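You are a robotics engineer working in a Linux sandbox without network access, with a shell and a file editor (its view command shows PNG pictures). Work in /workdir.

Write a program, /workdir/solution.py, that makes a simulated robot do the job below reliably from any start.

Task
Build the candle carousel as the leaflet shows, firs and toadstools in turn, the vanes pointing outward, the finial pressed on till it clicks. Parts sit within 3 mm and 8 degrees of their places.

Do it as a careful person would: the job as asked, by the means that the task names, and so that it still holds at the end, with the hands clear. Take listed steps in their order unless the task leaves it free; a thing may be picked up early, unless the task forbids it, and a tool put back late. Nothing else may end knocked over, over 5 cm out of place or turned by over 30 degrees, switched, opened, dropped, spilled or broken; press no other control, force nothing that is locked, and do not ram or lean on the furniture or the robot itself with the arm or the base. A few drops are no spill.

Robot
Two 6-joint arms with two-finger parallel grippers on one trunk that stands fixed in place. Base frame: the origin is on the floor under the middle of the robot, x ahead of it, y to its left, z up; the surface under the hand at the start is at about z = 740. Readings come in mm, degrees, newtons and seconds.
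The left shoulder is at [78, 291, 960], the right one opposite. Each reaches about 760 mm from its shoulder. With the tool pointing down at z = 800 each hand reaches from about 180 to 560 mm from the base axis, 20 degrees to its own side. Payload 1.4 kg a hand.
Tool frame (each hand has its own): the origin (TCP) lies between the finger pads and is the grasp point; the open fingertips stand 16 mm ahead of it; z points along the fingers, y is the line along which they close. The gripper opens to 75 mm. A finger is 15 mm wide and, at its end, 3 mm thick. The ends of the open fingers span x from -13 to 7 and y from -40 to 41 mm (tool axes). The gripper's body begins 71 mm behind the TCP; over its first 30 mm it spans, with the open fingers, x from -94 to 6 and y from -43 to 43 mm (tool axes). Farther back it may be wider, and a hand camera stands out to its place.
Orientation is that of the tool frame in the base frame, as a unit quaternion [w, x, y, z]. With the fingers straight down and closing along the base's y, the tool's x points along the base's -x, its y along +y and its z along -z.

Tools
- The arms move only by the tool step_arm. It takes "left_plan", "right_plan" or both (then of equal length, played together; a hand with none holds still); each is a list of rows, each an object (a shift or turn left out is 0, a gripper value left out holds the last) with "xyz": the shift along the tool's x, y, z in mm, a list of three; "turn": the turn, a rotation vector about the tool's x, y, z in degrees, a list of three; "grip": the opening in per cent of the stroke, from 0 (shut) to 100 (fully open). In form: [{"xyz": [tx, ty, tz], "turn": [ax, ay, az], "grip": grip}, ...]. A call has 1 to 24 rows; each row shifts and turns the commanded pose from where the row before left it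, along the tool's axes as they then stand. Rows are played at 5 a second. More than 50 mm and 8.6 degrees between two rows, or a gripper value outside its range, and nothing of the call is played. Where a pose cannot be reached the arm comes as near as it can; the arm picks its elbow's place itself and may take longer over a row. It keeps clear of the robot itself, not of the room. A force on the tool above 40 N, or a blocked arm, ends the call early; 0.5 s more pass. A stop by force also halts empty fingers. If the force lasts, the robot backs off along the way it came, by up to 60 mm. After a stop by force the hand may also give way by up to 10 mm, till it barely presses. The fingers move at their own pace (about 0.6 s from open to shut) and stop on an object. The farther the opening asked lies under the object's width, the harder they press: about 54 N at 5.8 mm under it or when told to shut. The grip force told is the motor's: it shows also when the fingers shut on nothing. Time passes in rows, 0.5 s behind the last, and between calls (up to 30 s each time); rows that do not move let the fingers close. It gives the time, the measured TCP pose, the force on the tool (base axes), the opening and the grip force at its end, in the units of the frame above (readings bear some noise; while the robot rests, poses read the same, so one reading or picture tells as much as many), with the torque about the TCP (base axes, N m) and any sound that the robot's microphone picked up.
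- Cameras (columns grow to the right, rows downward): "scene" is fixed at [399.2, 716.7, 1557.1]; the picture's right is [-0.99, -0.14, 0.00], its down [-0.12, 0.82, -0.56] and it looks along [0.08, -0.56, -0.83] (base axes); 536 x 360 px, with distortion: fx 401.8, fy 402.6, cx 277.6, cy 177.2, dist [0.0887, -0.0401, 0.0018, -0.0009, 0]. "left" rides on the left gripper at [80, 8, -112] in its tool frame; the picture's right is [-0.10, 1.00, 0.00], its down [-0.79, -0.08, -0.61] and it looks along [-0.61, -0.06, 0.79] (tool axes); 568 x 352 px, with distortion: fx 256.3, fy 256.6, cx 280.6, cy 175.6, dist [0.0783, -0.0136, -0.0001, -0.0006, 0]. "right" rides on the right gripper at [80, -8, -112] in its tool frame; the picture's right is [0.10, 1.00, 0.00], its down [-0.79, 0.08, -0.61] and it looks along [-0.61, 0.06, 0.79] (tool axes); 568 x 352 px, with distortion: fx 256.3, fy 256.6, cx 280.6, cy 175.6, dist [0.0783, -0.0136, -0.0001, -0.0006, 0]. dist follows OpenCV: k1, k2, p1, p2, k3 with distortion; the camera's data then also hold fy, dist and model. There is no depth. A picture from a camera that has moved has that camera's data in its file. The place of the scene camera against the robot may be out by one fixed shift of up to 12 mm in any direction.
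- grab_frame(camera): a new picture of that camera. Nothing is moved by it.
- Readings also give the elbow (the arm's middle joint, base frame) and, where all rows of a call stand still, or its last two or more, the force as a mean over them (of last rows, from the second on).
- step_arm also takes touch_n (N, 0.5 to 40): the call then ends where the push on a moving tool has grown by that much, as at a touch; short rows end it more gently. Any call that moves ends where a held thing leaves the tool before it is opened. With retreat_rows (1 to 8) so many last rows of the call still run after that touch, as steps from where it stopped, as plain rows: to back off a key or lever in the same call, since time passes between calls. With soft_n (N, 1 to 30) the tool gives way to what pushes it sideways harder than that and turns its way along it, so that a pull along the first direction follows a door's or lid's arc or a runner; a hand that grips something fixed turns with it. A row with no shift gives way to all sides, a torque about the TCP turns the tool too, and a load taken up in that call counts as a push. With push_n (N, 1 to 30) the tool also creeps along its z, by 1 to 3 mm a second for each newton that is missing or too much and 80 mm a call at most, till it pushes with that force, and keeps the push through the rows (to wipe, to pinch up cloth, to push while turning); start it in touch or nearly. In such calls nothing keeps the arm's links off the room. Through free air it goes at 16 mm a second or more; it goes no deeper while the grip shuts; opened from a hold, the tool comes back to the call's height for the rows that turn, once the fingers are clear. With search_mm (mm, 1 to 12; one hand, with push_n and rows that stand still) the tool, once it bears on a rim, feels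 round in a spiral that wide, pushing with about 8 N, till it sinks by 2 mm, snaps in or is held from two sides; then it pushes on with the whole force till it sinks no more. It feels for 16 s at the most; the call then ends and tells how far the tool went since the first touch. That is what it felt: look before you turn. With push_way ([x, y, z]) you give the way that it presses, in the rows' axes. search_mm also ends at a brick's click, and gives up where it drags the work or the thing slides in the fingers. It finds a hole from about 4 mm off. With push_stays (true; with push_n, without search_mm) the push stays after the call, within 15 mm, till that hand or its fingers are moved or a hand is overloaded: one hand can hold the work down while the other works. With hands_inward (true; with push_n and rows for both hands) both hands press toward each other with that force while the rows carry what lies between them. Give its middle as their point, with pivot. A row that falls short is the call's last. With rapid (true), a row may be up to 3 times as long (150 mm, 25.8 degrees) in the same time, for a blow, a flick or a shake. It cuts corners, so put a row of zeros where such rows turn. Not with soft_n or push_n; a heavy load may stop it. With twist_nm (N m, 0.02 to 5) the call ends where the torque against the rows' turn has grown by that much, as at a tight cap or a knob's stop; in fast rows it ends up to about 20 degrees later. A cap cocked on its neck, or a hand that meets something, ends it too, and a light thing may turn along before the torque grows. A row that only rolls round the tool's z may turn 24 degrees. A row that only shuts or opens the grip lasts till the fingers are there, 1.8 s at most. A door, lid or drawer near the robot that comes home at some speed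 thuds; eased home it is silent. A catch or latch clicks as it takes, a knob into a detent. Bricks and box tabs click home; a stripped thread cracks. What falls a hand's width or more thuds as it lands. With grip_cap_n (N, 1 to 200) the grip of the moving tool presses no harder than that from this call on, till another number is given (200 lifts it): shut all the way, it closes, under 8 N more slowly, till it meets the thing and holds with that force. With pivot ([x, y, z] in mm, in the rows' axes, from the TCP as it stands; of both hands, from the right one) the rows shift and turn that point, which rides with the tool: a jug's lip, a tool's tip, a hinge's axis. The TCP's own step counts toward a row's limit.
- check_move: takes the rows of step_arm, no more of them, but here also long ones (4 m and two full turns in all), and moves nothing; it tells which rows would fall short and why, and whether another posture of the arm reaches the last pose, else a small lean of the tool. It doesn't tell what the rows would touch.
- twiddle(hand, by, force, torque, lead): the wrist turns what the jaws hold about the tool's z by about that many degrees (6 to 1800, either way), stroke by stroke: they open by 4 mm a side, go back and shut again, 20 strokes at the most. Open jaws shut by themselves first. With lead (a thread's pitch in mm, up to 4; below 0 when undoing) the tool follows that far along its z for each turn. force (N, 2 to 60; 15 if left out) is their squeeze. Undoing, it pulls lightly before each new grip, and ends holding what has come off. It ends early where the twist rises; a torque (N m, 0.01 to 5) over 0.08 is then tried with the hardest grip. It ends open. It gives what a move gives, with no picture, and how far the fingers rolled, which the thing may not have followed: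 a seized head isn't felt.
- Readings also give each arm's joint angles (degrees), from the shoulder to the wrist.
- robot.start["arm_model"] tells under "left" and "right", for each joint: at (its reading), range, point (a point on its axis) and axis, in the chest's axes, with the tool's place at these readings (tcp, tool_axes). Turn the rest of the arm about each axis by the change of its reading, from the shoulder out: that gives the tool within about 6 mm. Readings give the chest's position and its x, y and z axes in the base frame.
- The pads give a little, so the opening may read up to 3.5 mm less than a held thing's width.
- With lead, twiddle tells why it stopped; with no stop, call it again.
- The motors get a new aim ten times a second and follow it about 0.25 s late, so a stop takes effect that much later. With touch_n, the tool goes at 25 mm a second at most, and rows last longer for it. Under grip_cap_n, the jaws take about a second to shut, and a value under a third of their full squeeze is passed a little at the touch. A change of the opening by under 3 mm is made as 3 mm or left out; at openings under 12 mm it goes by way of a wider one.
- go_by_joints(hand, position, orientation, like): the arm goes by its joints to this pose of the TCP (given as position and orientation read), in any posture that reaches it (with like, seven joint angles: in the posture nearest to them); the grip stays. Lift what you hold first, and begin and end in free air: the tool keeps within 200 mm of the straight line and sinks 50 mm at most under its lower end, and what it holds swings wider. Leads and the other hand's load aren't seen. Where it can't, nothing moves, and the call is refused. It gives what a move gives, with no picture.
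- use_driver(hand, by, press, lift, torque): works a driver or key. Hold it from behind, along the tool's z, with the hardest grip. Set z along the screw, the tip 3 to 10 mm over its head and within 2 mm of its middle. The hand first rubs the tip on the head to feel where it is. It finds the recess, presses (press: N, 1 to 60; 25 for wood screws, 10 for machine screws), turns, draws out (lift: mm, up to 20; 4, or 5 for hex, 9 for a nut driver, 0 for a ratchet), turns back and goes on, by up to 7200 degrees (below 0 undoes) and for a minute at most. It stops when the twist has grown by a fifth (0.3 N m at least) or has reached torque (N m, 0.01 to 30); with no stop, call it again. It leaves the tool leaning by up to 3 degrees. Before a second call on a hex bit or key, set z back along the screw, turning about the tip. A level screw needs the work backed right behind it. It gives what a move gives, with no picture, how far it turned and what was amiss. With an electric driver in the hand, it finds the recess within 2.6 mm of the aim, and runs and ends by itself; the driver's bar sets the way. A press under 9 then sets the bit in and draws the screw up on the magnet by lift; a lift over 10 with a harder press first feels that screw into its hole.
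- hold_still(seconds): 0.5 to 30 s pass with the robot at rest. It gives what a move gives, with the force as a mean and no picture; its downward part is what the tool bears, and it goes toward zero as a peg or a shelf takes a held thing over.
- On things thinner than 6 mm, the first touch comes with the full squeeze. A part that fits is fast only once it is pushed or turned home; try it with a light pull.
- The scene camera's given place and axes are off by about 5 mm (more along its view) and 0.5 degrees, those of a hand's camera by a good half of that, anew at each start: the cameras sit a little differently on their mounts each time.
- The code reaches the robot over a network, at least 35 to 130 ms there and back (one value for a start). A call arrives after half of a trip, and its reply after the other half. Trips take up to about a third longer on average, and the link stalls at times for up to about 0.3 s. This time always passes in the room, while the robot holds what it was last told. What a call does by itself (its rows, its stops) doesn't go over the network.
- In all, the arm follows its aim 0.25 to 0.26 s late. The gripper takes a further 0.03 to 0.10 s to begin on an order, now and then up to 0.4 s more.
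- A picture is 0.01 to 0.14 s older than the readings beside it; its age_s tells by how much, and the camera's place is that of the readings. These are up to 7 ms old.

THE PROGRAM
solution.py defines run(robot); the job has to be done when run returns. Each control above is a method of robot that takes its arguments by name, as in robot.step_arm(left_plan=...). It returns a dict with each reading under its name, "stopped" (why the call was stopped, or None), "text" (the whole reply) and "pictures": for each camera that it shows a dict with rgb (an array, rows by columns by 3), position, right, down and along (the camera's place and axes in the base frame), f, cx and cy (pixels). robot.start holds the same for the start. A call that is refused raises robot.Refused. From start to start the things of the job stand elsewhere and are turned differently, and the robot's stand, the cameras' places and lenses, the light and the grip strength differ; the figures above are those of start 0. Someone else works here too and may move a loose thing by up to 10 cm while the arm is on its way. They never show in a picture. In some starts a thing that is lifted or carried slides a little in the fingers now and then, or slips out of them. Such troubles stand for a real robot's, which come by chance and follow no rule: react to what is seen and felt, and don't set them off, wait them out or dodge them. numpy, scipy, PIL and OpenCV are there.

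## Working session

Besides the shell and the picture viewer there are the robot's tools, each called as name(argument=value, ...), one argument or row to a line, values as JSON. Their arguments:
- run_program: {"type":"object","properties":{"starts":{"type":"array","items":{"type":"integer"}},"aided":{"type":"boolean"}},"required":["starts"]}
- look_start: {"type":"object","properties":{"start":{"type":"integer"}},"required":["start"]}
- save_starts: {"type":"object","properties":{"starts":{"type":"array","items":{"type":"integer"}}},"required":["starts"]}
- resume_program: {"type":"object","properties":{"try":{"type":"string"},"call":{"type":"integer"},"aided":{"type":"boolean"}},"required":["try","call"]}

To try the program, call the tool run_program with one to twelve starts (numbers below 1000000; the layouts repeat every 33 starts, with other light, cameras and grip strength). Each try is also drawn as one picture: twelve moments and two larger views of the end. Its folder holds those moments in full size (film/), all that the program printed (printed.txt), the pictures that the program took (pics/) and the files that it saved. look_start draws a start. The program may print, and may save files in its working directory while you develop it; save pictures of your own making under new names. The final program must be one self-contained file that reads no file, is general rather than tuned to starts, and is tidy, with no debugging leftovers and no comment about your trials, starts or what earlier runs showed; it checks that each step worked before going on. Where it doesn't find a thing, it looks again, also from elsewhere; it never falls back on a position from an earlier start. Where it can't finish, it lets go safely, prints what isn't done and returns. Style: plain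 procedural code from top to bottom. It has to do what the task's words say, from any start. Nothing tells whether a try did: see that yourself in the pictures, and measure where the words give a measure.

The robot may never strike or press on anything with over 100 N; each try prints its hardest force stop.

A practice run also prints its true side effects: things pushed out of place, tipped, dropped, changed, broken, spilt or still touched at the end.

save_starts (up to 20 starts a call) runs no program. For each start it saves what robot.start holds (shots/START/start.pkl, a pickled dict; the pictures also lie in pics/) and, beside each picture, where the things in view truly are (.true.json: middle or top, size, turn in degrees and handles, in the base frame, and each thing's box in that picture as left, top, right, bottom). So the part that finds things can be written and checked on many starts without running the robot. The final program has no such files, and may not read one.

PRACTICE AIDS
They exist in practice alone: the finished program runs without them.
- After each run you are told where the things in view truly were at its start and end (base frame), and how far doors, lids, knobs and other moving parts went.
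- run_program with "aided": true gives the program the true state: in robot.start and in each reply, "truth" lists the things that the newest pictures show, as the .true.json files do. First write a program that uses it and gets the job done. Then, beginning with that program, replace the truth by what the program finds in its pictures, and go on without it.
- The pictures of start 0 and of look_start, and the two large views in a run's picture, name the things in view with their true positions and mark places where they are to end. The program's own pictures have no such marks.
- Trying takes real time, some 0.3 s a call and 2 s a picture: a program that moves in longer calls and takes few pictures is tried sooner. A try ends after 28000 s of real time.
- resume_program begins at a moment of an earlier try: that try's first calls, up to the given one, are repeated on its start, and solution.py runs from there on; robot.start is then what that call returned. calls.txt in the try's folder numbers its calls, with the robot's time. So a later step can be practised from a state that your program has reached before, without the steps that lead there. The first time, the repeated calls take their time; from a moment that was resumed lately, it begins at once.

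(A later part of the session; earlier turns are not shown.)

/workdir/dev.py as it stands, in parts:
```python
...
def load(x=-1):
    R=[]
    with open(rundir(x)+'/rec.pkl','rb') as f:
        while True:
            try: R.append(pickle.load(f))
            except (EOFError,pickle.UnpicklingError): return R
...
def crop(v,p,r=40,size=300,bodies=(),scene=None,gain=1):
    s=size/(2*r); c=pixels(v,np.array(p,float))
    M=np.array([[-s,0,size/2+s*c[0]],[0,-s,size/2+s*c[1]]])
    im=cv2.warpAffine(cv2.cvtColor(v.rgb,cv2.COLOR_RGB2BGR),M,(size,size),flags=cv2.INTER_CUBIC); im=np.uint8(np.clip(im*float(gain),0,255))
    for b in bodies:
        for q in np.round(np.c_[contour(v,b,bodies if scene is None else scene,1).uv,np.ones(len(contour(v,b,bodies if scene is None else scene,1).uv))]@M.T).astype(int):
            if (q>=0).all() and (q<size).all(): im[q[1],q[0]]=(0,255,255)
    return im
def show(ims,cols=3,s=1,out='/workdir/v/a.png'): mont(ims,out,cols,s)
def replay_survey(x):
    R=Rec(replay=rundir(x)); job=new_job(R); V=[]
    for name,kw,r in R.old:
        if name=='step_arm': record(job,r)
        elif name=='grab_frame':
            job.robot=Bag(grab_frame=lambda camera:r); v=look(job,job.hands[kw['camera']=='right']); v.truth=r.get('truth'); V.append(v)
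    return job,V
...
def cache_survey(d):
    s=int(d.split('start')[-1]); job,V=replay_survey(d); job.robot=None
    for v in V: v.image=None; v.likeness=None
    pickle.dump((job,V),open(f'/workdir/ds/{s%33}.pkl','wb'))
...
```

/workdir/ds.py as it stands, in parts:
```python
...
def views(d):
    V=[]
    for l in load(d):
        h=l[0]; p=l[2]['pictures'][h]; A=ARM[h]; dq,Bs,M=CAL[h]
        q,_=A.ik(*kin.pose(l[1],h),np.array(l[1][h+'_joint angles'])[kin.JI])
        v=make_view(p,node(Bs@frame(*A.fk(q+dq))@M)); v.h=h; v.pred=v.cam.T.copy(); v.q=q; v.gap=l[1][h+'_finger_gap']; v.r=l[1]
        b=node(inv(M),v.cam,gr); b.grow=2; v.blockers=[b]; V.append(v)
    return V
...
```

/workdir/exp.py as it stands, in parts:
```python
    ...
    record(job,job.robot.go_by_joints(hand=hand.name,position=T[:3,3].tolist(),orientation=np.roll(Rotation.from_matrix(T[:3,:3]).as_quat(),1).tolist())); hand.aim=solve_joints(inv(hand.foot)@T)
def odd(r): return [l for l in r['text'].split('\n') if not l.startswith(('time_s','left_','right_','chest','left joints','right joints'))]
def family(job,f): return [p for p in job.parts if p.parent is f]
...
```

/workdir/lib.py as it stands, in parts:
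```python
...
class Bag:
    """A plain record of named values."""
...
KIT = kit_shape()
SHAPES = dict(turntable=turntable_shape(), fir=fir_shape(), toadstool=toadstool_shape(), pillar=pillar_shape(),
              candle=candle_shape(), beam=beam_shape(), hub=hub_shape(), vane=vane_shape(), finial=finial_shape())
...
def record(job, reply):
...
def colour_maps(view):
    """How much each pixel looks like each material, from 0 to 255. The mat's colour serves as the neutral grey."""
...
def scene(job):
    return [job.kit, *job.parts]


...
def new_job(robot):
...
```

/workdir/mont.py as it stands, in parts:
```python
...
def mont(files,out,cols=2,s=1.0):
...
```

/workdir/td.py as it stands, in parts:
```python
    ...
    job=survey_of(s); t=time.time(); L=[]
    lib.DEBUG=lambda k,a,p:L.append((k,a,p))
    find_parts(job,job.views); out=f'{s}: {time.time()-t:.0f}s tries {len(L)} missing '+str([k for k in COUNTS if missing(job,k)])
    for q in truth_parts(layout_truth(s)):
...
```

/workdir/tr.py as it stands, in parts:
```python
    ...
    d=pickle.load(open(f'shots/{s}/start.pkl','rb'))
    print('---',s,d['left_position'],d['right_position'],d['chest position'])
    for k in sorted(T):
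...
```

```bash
cat > src/k_run.py <<'E'


# ---------------------------------------------------------------- the job

STEPS = [('turntable',), ('fir', 'toadstool'), ('pillar',), ('candle',), ('beam',), ('hub',), ('vane',), ('finial',)]
PATIENCE = 9


def still_due(job, kinds):
    return [kind for kind in kinds if len(seated(job, kind)) < COUNTS[kind]]


def fetch(job, kinds):
    """Takes the part that is the easiest to set, or first turns its wheel if its seats are hard to get at."""
    kinds = [kind for kind in kinds if lying(job, kind)]
    picks = [plan_pick(job, lying(job, kind), free_seats(job, kind)) for kind in kinds]
    pick = min(filter(None, picks), key=lambda pick: pick.cost, default=None)
    DEBUG('fetch', kinds, pick and (pick.part.kind, pick.hand.name, round(pick.cost), pick.swaps, describe(pick), apply(pick.part.T, pick.part.shape.middle).round(), round(angle(pick.part.T[:3, 2], UP))))  #DEV
    if (pick is None or pick.cost > TOO_DEAR) and kinds[0] in ('fir', 'toadstool', 'vane'):
        seats = [seat for kind in kinds for seat in free_seats(job, kind)]
        turns = [(340 - np.degrees(np.arctan2(*world(seat)[1::-1, 3]))) % 360 - 180 for seat in seats]
        degrees = min(turns, key=abs)
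        if abs(degrees) > 15:
            return turn_wheel(job, seats[0].parent, np.clip(degrees, -60, 60))
    if pick is None:
        raise Setback(f'there is no way to take and set a {kinds[0]}')
    take(job, pick)


def deliver(job, hand):
    """Sets the held part, or first passes it to the other hand, or lays it down to take it anew."""
    part = hand.held
    check_hold(job, hand, [look(job, hand)])
    if part.kind == 'finial' and not part.hole_seen:
        find_hole(job, hand)
        if not part.hole_seen:
            lay_down(job, hand)
            raise Setback('the hole of the finial is hidden')
    seats = free_seats(job, part.kind)
    seating = plan_seating(job, hand, seats)
    swap = plan_swap(job, hand, seats, min(seating.cost, 2 * TOO_DEAR)) if seating.cost > SWAP_COST + 10 else None
    DEBUG('deliver', part.kind, hand.name, round(seating.cost, 1), swap and (round(swap.cost), describe(swap)))  #DEV
    if swap:
        hand_over(job, hand, swap)
    elif seating.cost < np.inf:
        set_on(job, hand, seating)
        if part.kind in WHEELS:
            rest(job, other(job, hand))
            inspect_wheel(job, hand, part)
    else:
        lay_down(job, hand)
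        raise Setback(f'the {part.kind} cannot be set from this grasp')


def advance(job, kinds):
    """Does the next thing toward setting the parts of the kinds."""
    holders = [hand for hand in job.hands if hand.held]
    if holders:
        deliver(job, holders[0])
    elif not lying(job, *kinds) or (job.last_seen is not None and any(missing(job, kind) for kind in COUNTS)):
        thorough = job.last_seen is None
        search(job)
        if thorough and not lying(job, *kinds):
            raise Setback(f'no {kinds[0]} is to be seen')
    else:
        fetch(job, kinds)


def build(job):
    """Works through the leaflet's steps until all are done, or until one has failed too often."""
    setbacks = dict.fromkeys(STEPS, 0)
    for _ in range(150):
        step = next((step for step in STEPS if still_due(job, step)), None)
        if step is None or setbacks[step] > PATIENCE:
            return
        CHECKPOINT(job)  #DEV
        try:
            advance(job, still_due(job, step))
        except (Setback, job.robot.Refused) as trouble:
            print('Setback:', trouble)
            DEBUG('SETBACK', trouble)  #DEV
            setbacks[step] += 1
            for hand in job.hands:
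                if norm(hand.aim - REST * (hand.side, 1, 1, 1, 1, 1)) > 1:
                    hand.shunned.append(hand.q)


def finish(job):
    """Lets go of what is held, takes the hands clear and tells what is left undone."""
    for hand in job.hands:
        try:
            if hand.held:
                lay_down(job, hand)
            rest(job, hand)
        except (Setback, job.robot.Refused) as trouble:
            print('Setback:', trouble)
    undone = {kind: COUNTS[kind] - len(seated(job, kind)) for kind in still_due(job, COUNTS)}
    print(f'Not done: these parts are not in their places: {undone}' if undone else 'The carousel is built.')


def run(robot):
    job = new_job(robot)
    for hand in job.hands:
        follow(job, hand, [REST * (hand.side, 1, 1, 1, 1, 1)])
    build(job)
    finish(job)


DEBUG = FOUND = PICTURE = CHECKPOINT = odd = describe = lambda *a, **k: None  #DEV
E
python3 - <<'E'
from sub import *
sub('g_find.py',"    job.surveys += 1\n","    job.surveys += 1\n")
sub('j_steps.py',"plan_seating(job, hand, [seat], (hand,))","plan_seating(job, hand, [seat])")
sub('j_steps.py',"return world(node(at(0, 0, 0), goal)) @ inv(part.T) if rise is None else frame(rise * UP) @ world(goal) @ inv(part.T)","return at(0, 0, rise) @ world(goal) @ inv(part.T)")
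sub('k_run.py',"        search(job)\n","        search(job)\n        for hand in job.hands:\n            hand.meetings = meeting_tools(job, hand)\n")
E
./build.sh; cat sub.py mont.py; python3 -c "import lib"
```

```text
def sub(f,a,b):
    f='/workdir/src/'+f if not f.startswith('/') else f
    s=open(f).read(); assert s.count(a)==1,(f,s.count(a),a); open(f,'w').write(s.replace(a,b))
def cut(f,a,b,new):
    f='/workdir/src/'+f if not f.startswith('/') else f
    s=open(f).read(); assert s.count(a)==1,(f,s.count(a),a); i=s.index(a); j=s.index(b,i+1) if b else len(s); open(f,'w').write(s[:i]+new+s[j:])
import sys, cv2, numpy as np
def mont(files,out,cols=2,s=1.0):
    ims=[cv2.imread(f) if isinstance(f,str) else f for f in files]
    ims=[cv2.resize(i,None,fx=s,fy=s,interpolation=cv2.INTER_CUBIC) for i in ims]
    h=max(i.shape[0] for i in ims); w=max(i.shape[1] for i in ims)
    rows=(len(ims)+cols-1)//cols
    M=np.zeros((rows*h,cols*w,3),np.uint8)
    for k,i in enumerate(ims):
        M[k//cols*h:k//cols*h+i.shape[0],k%cols*w:k%cols*w+i.shape[1]]=i
    cv2.imwrite(out,M)
if __name__=='__main__':
    mont(sys.argv[4:],sys.argv[1],int(sys.argv[2]),float(sys.argv[3]))
```

```bash
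cd /workdir && cat > harness.py <<'E'
"""Development harness: logs, debug pictures and checkpoints round lib.run."""
import sys,os,time,pickle,collections,traceback,re,resource,glob
os.environ['OMP_NUM_THREADS']=os.environ['OPENBLAS_NUM_THREADS']='1'
from dev import *
cv2.setNumThreads(1)
S=Bag(n=0,pic=0,t0=time.time(),views=collections.deque(maxlen=4),log=None,job=None,stop=None,texts=None)
def odd(r): return [l for l in r['text'].split('\n') if l.strip() and not l.startswith(('time_s','left_','right_','chest','left joints','right joints'))]
class Count:
    def __init__(s,robot): s.robot=robot; s.start=robot.start; s.Refused=robot.Refused
    def __getattr__(s,name):
        def call(**kw):
            S.n+=1; r=getattr(s.robot,name)(**kw)
            if name!='grab_frame':
                print(S.n,name,*[(k,len(v)) for k,v in kw.items() if 'plan' in k],r['time_s'],r['left_finger_gap'],r['right_finger_gap'],r['left_force'],r['right_force'],odd(r),file=S.texts,flush=True)
                if not r['stopped'] and odd(r): debug('text',odd(r))
            return r
        return call
def fmt(a):
    s=np.array2string(a,precision=1,suppress_small=True,separator=' ',max_line_width=300) if isinstance(a,np.ndarray) else str(a)
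    return re.sub(r'\[ ','[',re.sub(r' +',' ',re.sub(r'np\.(float|int)\d+|array|np\.','',s)))
def debug(*a,quiet=False):
    print('.' if quiet else '',S.n,*map(fmt,a),file=S.log,flush=True)
    if a[0]=='SETBACK': dump(f'sb{S.n:04d}.pkl',views=[Bag(**{**vars(v),'image':None,'likeness':None,'ridges':None}) for v in S.views])
def dump(f,**more):
    job=S.job; r=job.robot; job.robot=None; pickle.dump((job,S.n,more),open(f,'wb')); job.robot=r
def picture(tag,views,target,bodies,r=50):
    ims=[crop(v,target,r,300,[S.job.kit,*bodies],scene(S.job)) for v in views]+[crop(v,target,r,300) for v in views]
    show(ims,len(ims),1,f'dbg{S.n:04d}_{tag}.png')
class Done(BaseException): pass
def checkpoint(job):
    S.job=job; dump(f'ck{S.n:04d}.pkl')
    debug('--',f'{time.time()-S.t0:.0f}s cpu{time.process_time():.0f} {resource.getrusage(0).ru_maxrss>>10}MB',sum(p.seat is not None for p in job.parts),'seated')
    if S.stop and S.stop(job): raise Done
def restore(f):
    job,n,more=pickle.load(open(f,'rb')); job.kit.shape=KIT
    for p in job.parts: p.shape=SHAPES[p.kind]
    for v in more.get('views',[]): v.image=cv2.GaussianBlur(v.rgb.astype(np.float32),(0,0),0.6); v.likeness=colour_maps(v)
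    return job,n,more
def hooks(log):
    S.log=log; lib.DEBUG,lib.PICTURE,lib.CHECKPOINT,lib.odd,lib.describe=debug,picture,checkpoint,odd,describe
def main(robot,stop=None,resume=None,before=None):
    hooks(open('log.txt','w')); S.texts=open('texts.txt','w'); S.stop=stop; R=Count(robot); old=lib.look
    def look_(job,hand):
        v=old(job,hand); S.views.append(v); return v
    lib.look=look_
    try:
        if robot.start['time_s']>0:
            job,S.n,_=restore(resume); job.robot=R; S.job=job; record(job,robot.start) if 'left_position' in robot.start else None
            if before: before(job)
            lib.build(job); lib.finish(job)
        elif before:
            job=S.job=new_job(R); before(job); lib.build(job); lib.finish(job)
        else: lib.run(R)
    except Done: debug('stopped early')
    except Exception: debug('CRASH',traceback.format_exc()); dump('crash.pkl',views=[Bag(**{**vars(v),'image':None,'likeness':None,'ridges':None}) for v in S.views])
    debug('END',f'{time.time()-S.t0:.0f}s')
E
cat > solution.py <<'E'
import sys; sys.path.insert(0,'/workdir')
import harness
def run(robot):
    harness.main(robot)
E
cat > ll.sh <<'E'
#!/bin/bash
# ./ll.sh RUN [from_call [to_call]] : the log without the quiet lines
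d=$(ls -d /workdir/runs/$(printf %03d $((10#$1)))_*); grep -v '^\.' $d/log.txt | awk -v a=${2:-0} -v b=${3:-99999} '{n=$1+0} ($1 !~ /^[0-9]+$/) || (n>=a && n<=b)' | cut -c1-230
E
cat > pp.sh <<'E'
#!/bin/bash
# ./pp.sh RUN pattern... : montage of debug pictures
d=$(ls -d /workdir/runs/$(printf %03d $((10#$1)))_*); shift; f=""; for p in "$@"; do f="$f $(ls $d/dbg*$p*.png)"; done; echo $f | sed "s#$d/##g"; python3 /workdir/mont.py /workdir/v/a.png 1 ${SC:-0.8} $f
E
chmod +x ll.sh pp.sh; python3 -c "import harness"; grep -n "lib.DEBUG" td.py tp.py; sed -i 's/lib.DEBUG=/lib.FOUND=/; s/    find_parts(job,job.views); out/    for v in job.views: v.covered=explained(job,v)\n    find_leaflet(job,job.views); [accept(job,p) for p in find_parts(job,job.views)]; out/' td.py
```

```text
td.py:5:    lib.DEBUG=lambda k,a,p:L.append((k,a,p))
```

run_program(
  starts=[27],
)

```text
start 27: the program ran to its end; ended at 1916 s after 981 calls; force stops 0; side effects: none; picture: runs/021_start27/film.png
truly, at the start (base frame, mm): spindle turntable middle [474.0, 266.0, 824.0], turned -90.0 degrees; fir figure middle [523.0, 453.0, 776.0], turned 171.0 degrees; toadstool figure middle [328.0, 385.0, 769.0], turned -105.0 degrees; fir figure middle [413.0, 379.0, 776.0], turned 93.0 degrees; toadstool figure middle [234.0, -15.0, 769.0], turned -105.0 degrees; turned pillar middle [474.0, 419.0, 810.0], turned -90.0 degrees; turned pillar middle [474.0, 363.0, 810.0], turned -90.0 degrees; top beam middle [289.0, 331.0, 753.0], turned -90.0 degrees; small candle middle [274.0, 141.0, 780.0], turned -90.0 degrees; small candle middle [274.0, 91.0, 780.0], turned -90.0 degrees; small candle middle [274.0, 41.0, 780.0], turned -90.0 degrees; small candle middle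 [274.0, -9.0, 780.0], turned -90.0 degrees; fan hub middle [257.0, -123.0, 773.0], turned -60.0 degrees; fan vane middle [374.0, -134.0, 764.0], turned -90.0 degrees; fan vane middle [440.0, -134.0, 764.0], turned -90.0 degrees; fan vane middle [599.0, -99.0, 750.0], turned -65.0 degrees
truly, at the end (base frame, mm): spindle turntable middle [437.0, 65.0, 832.0], turned -109.0 degrees; fir figure middle [423.0, 95.0, 811.0], turned -99.0 degrees; toadstool figure middle [467.0, 80.0, 804.0], turned -74.0 degrees; fir figure middle [452.0, 36.0, 811.0], turned -23.0 degrees; toadstool figure middle [408.0, 51.0, 803.0], turned 147.0 degrees; turned pillar middle [438.0, -3.0, 814.0], turned -149.0 degrees; turned pillar middle [438.0, 133.0, 814.0], turned -130.0 degrees; top beam middle [438.0, 65.0, 866.0], turned 90.0 degrees; small candle middle [384.0, 120.0, 798.0], turned -110.0 degrees; small candle middle [491.0, 12.0, 798.0], turned -120.0 degrees; small candle middle [384.0, 12.0, 798.0], turned -120.0 degrees; small candle middle [492.0, 119.0, 798.0], turned -59.0 degrees; fan hub middle [437.0, 65.0, 911.0], turned -72.0 degrees; fan vane middle [395.0, 18.0, 911.0], turned -132.0 degrees; fan vane middle [375.0, 78.0, 909.0], turned 168.0 degrees; fan vane middle [417.0, 125.0, 910.0], turned 108.0 degrees
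Setback: the left hand did not get to its goal
Setback: the toadstool was stopped over its place
Setback: the left hand was stopped on its way down
Setback: the vane is not on its seat
Setback: the vane has slid, or its seat has turned away
Setback: the vane does not go home
Setback: the left hand did not get to its goal
Setback: the left hand did not get to its goal
Setback: the left hand did not get to its goal
Setback: the left hand did not get to its goal
Setback: the left hand did not get to its goal
Setback: the left hand did not get to its goal
Setback: the left hand did not get to its goal
Setback: the left hand did not get to its goal
Not done: these parts are not in their places: {'vane': 2, 'finial': 1}
```

```bash
cd /workdir && ./ll.sh 21 0 420
```

```text
 2 -- 1s cpu1 149MB 0 seated
 57 survey 26 [] []
 57 -- 58s cpu24 488MB 0 seated
 57 fetch ['turntable'] ('turntable', 'left', 1, 0, 'at[1.17 0.98 69.29] w13.8 tilt50', ([37., 200., 75.]), 0)
 60 before turntable 0.77 458 True [0.4 -0.1 -0. -0. -0.3 -0.1]
 63 reached turntable 1 [0.3 -0.2 -0.1]
 66 hold turntable [(0.8)] 396 12.7 [0. -0.1 0.2 -0.2 0.1 -0.1]
 66 -- 72s cpu29 488MB 0 seated
 67 hold turntable [(0.8)] 396 12.7 [-0. -0. -0. -0. 0. -0.]
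 67 deliver turntable left 0.3 None
 71 hold turntable [(0.77), (0.84)] 581 12.7 [-0. -0. 0.1 -0.2 0. -0.2]
 71 hold turntable [(0.77), (0.81)] 589 12.7 [0. 0. -0.1 -0. 0. -0. ]
 92 line_up [-4.3 2.9 -0.4] [-1. 0.3 0. ] [0.7 -0.3 0.1] [-0.8 -0.5 0.3] [0.1 0.9 0.3] [0.2 0.7 -0.1] [-0.3 -1.3 -0.3]
 93 first [0.1 -0.9 -1.8] [-1.9 1. 3.5]
 96 pushed [-0.3 0.2 0. 1.2 1.9 0.9] [-5. 3.9 7.7] False
 101 spin turntable 0.0 [7. 10. 11. 13.] -14
 101 left turntable 0.78 808 [-0. 0.1 0.1 -0. -0.1 1.3] []
 105 spin turntable 0.0 [-6. 10. 10. 31.] -12
 105 -- 118s cpu33 488MB 1 seated
 105 fetch ['fir', 'toadstool'] ('toadstool', 'left', 2, 0, 'at[0. -0. 31.] w24.8 tilt0', ([-109., 319., 20.]), 0)
 109 before toadstool 0.79 71 True [0.1 -0.3 -0.3 0.1 -0.1 0. ]
 112 reached toadstool 1 [-0.4 1.3 -1.3]
 115 hold toadstool [(0.74)] 59 23.4 [-0.2 -0.2 0.1 2.3 0. 0. ]
 115 -- 137s cpu42 488MB 1 seated
 116 hold toadstool [(0.73)] 59 23.4 [-0.1 0. 0.1 0.2 -0. -0. ]
 116 deliver toadstool left 1.1 None
 116 SETBACK the left hand did not get to its goal
 116 -- 140s cpu45 488MB 1 seated
 117 hold toadstool [(0.73)] 60 23.4 [0. -0. 0. -0. 0.1 -0. ]
 117 deliver toadstool left 1.6 None
 122 hold toadstool [(0.78), (0.68)] 97 23.4 [0.5 0.1 -0.7 -0.6 -0.3 0.1]
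 122 spin turntable 0.0 [0. 17. 19. 52.] -21
 122 hold toadstool [(0.79), (0.68)] 96 23.4 [0.1 0. -0.1 -0. -0.1 0. ]
 131 line_up [-0.3 -2.4 6.8] [-1.1 1.1 -2.1] [-0.6 0.3 0.6]
 132 first [0. 0.1 -4.1] [0.5 -0.9 0.5]
 135 pushed [-0. 0.2 0.2 0.6 -2. 0.3] [2.4 -0.5 5.1] False
 140 spin turntable 0.0 [-45. -2. 61. 67.] 30
 140 left toadstool 0.77 117 [0.5 0.3 0.2 -0.1 -1. 0.2] [([-0.41, -0.22, 7.9 , 1.14, 1.97, 111.21])]
 140 -- 167s cpu48 488MB 2 seated
 140 fetch ['fir', 'toadstool'] ('toadstool', 'left', 3, 0, 'at[0. -0. 31.] w24.8 tilt0', ([-203., -81., 20.]), 0)
 146 before toadstool 0.78 69 True [0.2 0.4 0. -0. 0.1 0. ]
 152 reached toadstool 0.8 [-0.2 1.4 -0.2]
 155 hold toadstool [(0.71)] 59 23.5 [-0.2 -0.1 -0.3 2.3 -0.1 0. ]
 155 -- 187s cpu55 488MB 2 seated
 156 hold toadstool [(0.73)] 59 23.5 [0.1 0.1 -0.1 0.3 0.2 0. ]
 156 deliver toadstool left 2.0 None
 161 hold toadstool [(0.69), (0.65)] 101 23.5 [-0.1 0. 0.2 0. 0.1 0.1]
 161 spin turntable -1.5 [-34. -5. 92. 96.] 43
 161 hold toadstool [(0.7), (0.65)] 102 23.5 [-0.1 -0. 0. -0. 0. 0.1]
 165 text ['left hand out of reach, approached as far as the arm can: row 2 (row 2: the arm would meet the other arm; short by 4.0 mm and 1.0 degrees)']
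 165 STOP left None ['left hand out of reach, approached as far as the arm can: row 2 (row 2: the arm would meet the other arm; short by 4.0 mm and 1.0 degrees)']
 167 SETBACK the toadstool was stopped over its place
 167 -- 202s cpu57 488MB 2 seated
 168 hold toadstool [(0.66)] 61 23.5 [-0.1 0. 0.2 -0.2 0.4 0. ]
 168 deliver toadstool left 7.4 None
 173 hold toadstool [(0.72), (0.65)] 100 23.5 [0. 0.1 -0. 0.9 -0.5 -0.1]
 173 spin turntable 0.0 [-2. 5. 82. 82.] 44
 173 hold toadstool [(0.72), (0.66)] 100 23.5 [0. 0. -0. 0.1 -0.1 -0. ]
 183 line_up [-1. 0.6 -1.3] [-0.1 0.8 -1. ] [0.1 -0.5 1.5]
 184 text ['left hand out of reach, approached as far as the arm can: row 2 (row 2: the arm would meet the other arm; short by 4.0 mm and 0.0 degrees)']
 184 STOP left None ['left hand out of reach, approached as far as the arm can: row 2 (row 2: the arm would meet the other arm; short by 4.0 mm and 0.0 degrees)']
 186 SETBACK the left hand was stopped on its way down
 186 -- 223s cpu60 488MB 2 seated
 187 hold toadstool [(0.7)] 59 23.5 [-0.2 -0.1 0.3 0.5 -0.3 -0. ]
 187 deliver toadstool left 14.4 None
 191 text ['right hand out of reach, approached as far as the arm can: row 1 (row 1: the arm would meet the other arm; short by 9.0 mm and 3.0 degrees)']
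 191 STOP right None ['right hand out of reach, approached as far as the arm can: row 1 (row 1: the arm would meet the other arm; short by 9.0 mm and 3.0 degrees)']
 196 hold toadstool [(0.76), (0.7)] 88 23.5 [0. -0. -0. -0.7 -0. 0.1]
 196 spin turntable 0.0 [-16. -4. 67. 68.] 32
 196 hold toadstool [(0.76), (0.7)] 88 23.5 [0. -0. -0. -0.1 0. 0. ]
 202 line_up [-1.3 -0.8 4. ] [-0.4 -0.1 -0.1]
 203 first [-0.4 -0.1 -4.8] [-0.8 0.9 0.4]
 206 pushed [-0.3 0.4 -0.8 -0.6 0.4 1.3] [-0.6 0.3 4.4] False
 211 spin turntable 0.0 [-41. 83. 84. 84.] 84
 211 left toadstool 0.69 119 [0.5 -0.3 -0. -0.2 -0.5 1.2] [([0.26, -0.13, 7.79, -0.68, -1.24, 109.57])]
 211 -- 251s cpu64 488MB 3 seated
 211 fetch ['fir'] ('fir', 'left', 6, 0, 'at[0. 0. 29.] w24.4 tilt0', ([86., 387., 27.]), 0)
 216 before fir 0.55 100 True [-1. 0.1 0.2 0. 0.3 -0. ]
 228 reached fir 0 [0.4 3.1 -4. ]
 231 hold fir [(0.7)] 97 23.2 [0.7 -0.2 0.5 -1. -0.3 0.1]
 231 -- 273s cpu69 488MB 3 seated
 232 hold fir [(0.69)] 97 23.2 [-0.1 -0. 0.1 -0.1 0.1 0. ]
 232 deliver fir left 2.2 None
 237 hold fir [(0.73), (0.51)] 153 23.2 [-0.8 -0.1 1.2 -0.2 0.4 -0. ]
 237 spin turntable 0.0 [-29. 132. 132. 132.] 132
 237 hold fir [(0.73), (0.51)] 150 23.2 [-0.1 -0. 0.1 0. 0.1 -0. ]
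 246 line_up [-0.8 -0.6 4.4] [0.8 0.6 -0.3] [-0.4 -0.3 -1. ]
 247 first [-0.5 -0.6 -5.7] [0.3 -1.4 0.8]
 250 pushed [0.1 -0.3 -0.3 1.2 -0.3 -2.2] [-1.1 1. 5.3] False
 255 spin turntable 1.5 [36. 168. 169.] 168
 255 left fir 0.65 159 [-0.3 0. 0.4 -0.3 -0.1 -2. ] [([0.23, -0.44, 7.88, -1.71, 1.11, 111.75])]
 255 -- 302s cpu72 488MB 4 seated
 255 fetch ['fir'] ('fir', 'left', 7, 0, 'at[-0. -0. 29.] w24.4 tilt0', ([-24., 313., 27.]), 0)
 260 before fir 0.56 99 True [0.3 -0.3 0.4 -0.1 0.1 0. ]
 263 reached fir 1 [-1.5 -0.3 1.1]
 266 hold fir [(0.57)] 100 22.8 [0.4 -0.6 -1.5 -2.5 -1. -0. ]
 266 find_held [(0.59), (0.54), (0.59)] [0.9 -0.4 -2.4 -2.8 -1.7 -0.1]
 266 -- 316s cpu75 488MB 4 seated
 267 hold fir [(0.56)] 102 22.8 [0.2 0. -0.3 -0. -0. 0. ]
 267 find_held [(0.56), (0.45), (0.56)] [-0.6 -0.1 1.1 -0.6 1. 2.2]
 267 deliver fir left 2.7 None
 273 hold fir [(0.62), (0.39)] 157 22.8 [-0.7 -0.2 1.1 0. 0.6 -0.1]
 273 find_held [(0.54), (0.55), (0.3)] [-0.7 -0.4 1.2 0.3 1.1 4.7]
 273 spin turntable 0.0 [-33. 76. 150. 150.] 113
 273 hold fir [(0.64), (0.37)] 156 22.8 [0. 0. -0. -0.1 -0. 0. ]
 273 find_held [(0.61), (0.58), (0.29)] [0. 0. -0. -0.1 -0. 0.1]
 277 hold fir [(0.62), (0.55)] 148 22.8 [-0. -0. 0. -0. 0. -0.]
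 280 hold fir [(0.56), (0.53)] 152 22.8 [-0. 0.1 0.4 -0.5 1. -0.1]
 280 find_held [(0.58), (0.58), (0.57)] [-0.1 0.1 0.6 -0.8 1.5 -0.2]
 283 hold fir [(0.59), (0.61)] 152 22.8 [-0. -0.1 -0.4 0.4 -0.8 0. ]
 286 hold fir [(0.59), (0.58)] 148 22.8 [-0. -0.1 0. 0.2 -0.5 0. ]
 292 hold fir [(0.55), (0.63)] 147 22.7 [0. -0. 0. -0. 0.1 0. ]
 292 find_held [(0.58), (0.57), (0.26)] [0. 0. 0. -0.1 -0. 0. ]
 295 line_up [-0.6 -0.2 2.5] [0.2 1.3 -1.5] [0.7 -0.7 2.3] [0.6 -1.4 1.3] [-0.6 -0.5 0.5] [-0.3 0.2 -2.3] [0.6 -0.6 0.6]
 296 first [0.9 -0.7 -2.6] [1.2 -1.4 1.3]
 299 hold fir [(0.51), (0.45)] 146 22.7 [0. 0. 0. -0.2 0.3 -0. ]
 299 find_held [(0.48), (0.5)] [0.1 0.1 0.1 -0.2 0. -7.5]
 299 pushed [-0.5 -0.6 0.5 -2.4 -1.5 8.2] [-2.1 2.8 4.2] False
 304 spin turntable 0.0 [-95. 107. 126. 130.] 117
 304 left fir 0.64 194 [-0.1 -0. 0.4 -0.1 0.3 8.4] [([-0.12, 0.28, 7.8 , 0.33, 0.14, 110.87])]
 304 -- 366s cpu82 488MB 5 seated
 304 fetch ['pillar'] ('pillar', 'left', 1, 0, 'at[-1.51 -0.27 63.29] w15.1 tilt50', ([37., 297., 61.]), 0)
 309 before pillar 0.83 173 True [0.4 -0.4 -0. -0. 1.1 -0. ]
 312 reached pillar 1 [1.3 1.1 1.4]
 315 hold pillar [(0.63)] 133 13.6 [0. -0.1 -0.3 0.3 -0.1 -0.2]
 315 -- 384s cpu90 488MB 5 seated
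 316 hold pillar [(0.64)] 133 13.6 [0. -0. -0. 0.1 -0. 0.1]
 316 deliver pillar left 0.3 None
 320 hold pillar [(0.65), (0.71)] 203 13.6 [0.1 -0. 0.5 -0.1 -0.9 -0. ]
 320 hold pillar [(0.65), (0.72)] 204 13.6 [-0. -0. -0. -0.1 0.1 -0.1]
 326 line_up [-1.6 2. 0.1] [0. -0.6 0.5]
 327 first [0.7 -0.4 -1.5] [-1.2 1.7 4.8]
 330 hold pillar [(0.55), (0.55)] 145 13.6 [0.7 0.2 -0.5 0.1 2.6 -0.2]
 330 find_held [(0.54), (0.54), (0.59)] [-0. -0.1 -0.3 -5.1 4.7 -4.1]
 330 pushed [0.4 -0.1 0.4 1.3 2.4 6.5] [-5.7 3.4 8.3] False
 335 left pillar 0.79 278 [0.2 0.4 0.3 0.1 -0. 6.6] []
 335 -- 408s cpu91 488MB 6 seated
 335 fetch ['pillar'] ('pillar', 'left', 1, 0, 'at[-0.33 -0.12 63.97] w15.1 tilt10', ([37., 353., 61.]), 0)
 339 before pillar 0.7 177 True [-0.1 -0.1 -0.1 -0.2 0.2 0. ]
 345 reached pillar 0.8 [0.7 -1.8 0.3]
 348 hold pillar [(0.57)] 129 13.6 [0. -0.2 -0.1 -0.7 0.1 0.2]
 348 find_held [(0.57), (0.59), (0.47), (0.33)] [-0.3 0. 0.2 2.9 0.3 20.2]
 348 -- 428s cpu98 488MB 6 seated
 349 hold pillar [(0.59)] 132 13.6 [0.3 0. -0.3 -0. -0.2 -0.2]
 349 deliver pillar left 0.3 None
 353 hold pillar [(0.62), (0.73)] 212 13.6 [-0.4 -0. 0.5 0.1 0.2 -0. ]
 353 hold pillar [(0.62), (0.73)] 212 13.6 [-0. -0. -0. -0. 0. 0.]
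 362 line_up [-1.7 0.7 1.9] [-0.8 -1.4 -0.6] [0.5 0.4 0.3]
 363 first [0.9 -1.3 0. ] [0.6 -0.9 3.5]
 364 wiggle [0.9 -1.9 -0. ] [0.3 0.1 3.2]
 377 hold pillar [(0.53), (0.69)] 216 13.6 [-0. 0. -0.1 -0. -0.2 -0. ]
 377 line_up [-0. 0.3 2.7] [0.9 0.8 0.2] [-0.7 0.3 -0.7] [-0. 0.4 -0.3]
 378 first [0.3 -0.1 -3.9] [0.7 0.3 0.8]
 381 pushed [0.1 0.1 0.3 -0.2 -0.2 0.1] [0.1 -0.2 5.3] False
 386 left pillar 0.72 304 [0.1 0. 0.1 -0. 0.2 0.1] []
 386 -- 478s cpu101 488MB 7 seated
 386 fetch ['candle'] ('candle', 'right', 0, 0, 'at[-0.34 -0.59 46.88] w13.8 tilt20', ([-163., 25., 31.]), 0)
 390 before candle 0.89 66 True [-0.3 0.1 -0.3 -0.1 -0.1 0.1]
 393 reached candle 1 [-1.3 1.4 -0.6]
 396 hold candle [(0.88)] 71 12.6 [-0.5 0.1 -0.1 0.5 -0.6 -0.2]
 396 -- 498s cpu110 488MB 7 seated
 397 hold candle [(0.88)] 71 12.6 [-0.1 0. 0.1 -0. 0.1 -0.1]
 397 deliver candle right 0.2 None
 402 hold candle [(0.88), (0.71)] 109 12.6 [0.3 -0. -0.4 -0.2 -0.2 -0.2]
 402 hold candle [(0.87), (0.7)] 108 12.6 [0.1 -0. -0.1 -0.1 -0.1 -0.2]
 417 line_up [-0.2 -0.9 0.6] [-0.6 1. 1.9] [-0.6 0.8 -0.5] [0.7 -0.3 0.8] [0.6 -0.1 0.8]
 418 first [2.1 0.4 -0.2] [2.6 0.8 5.1]
 419 wiggle [3.5 1.8 -0.1] [-2.3 -1.9 1.3]
```

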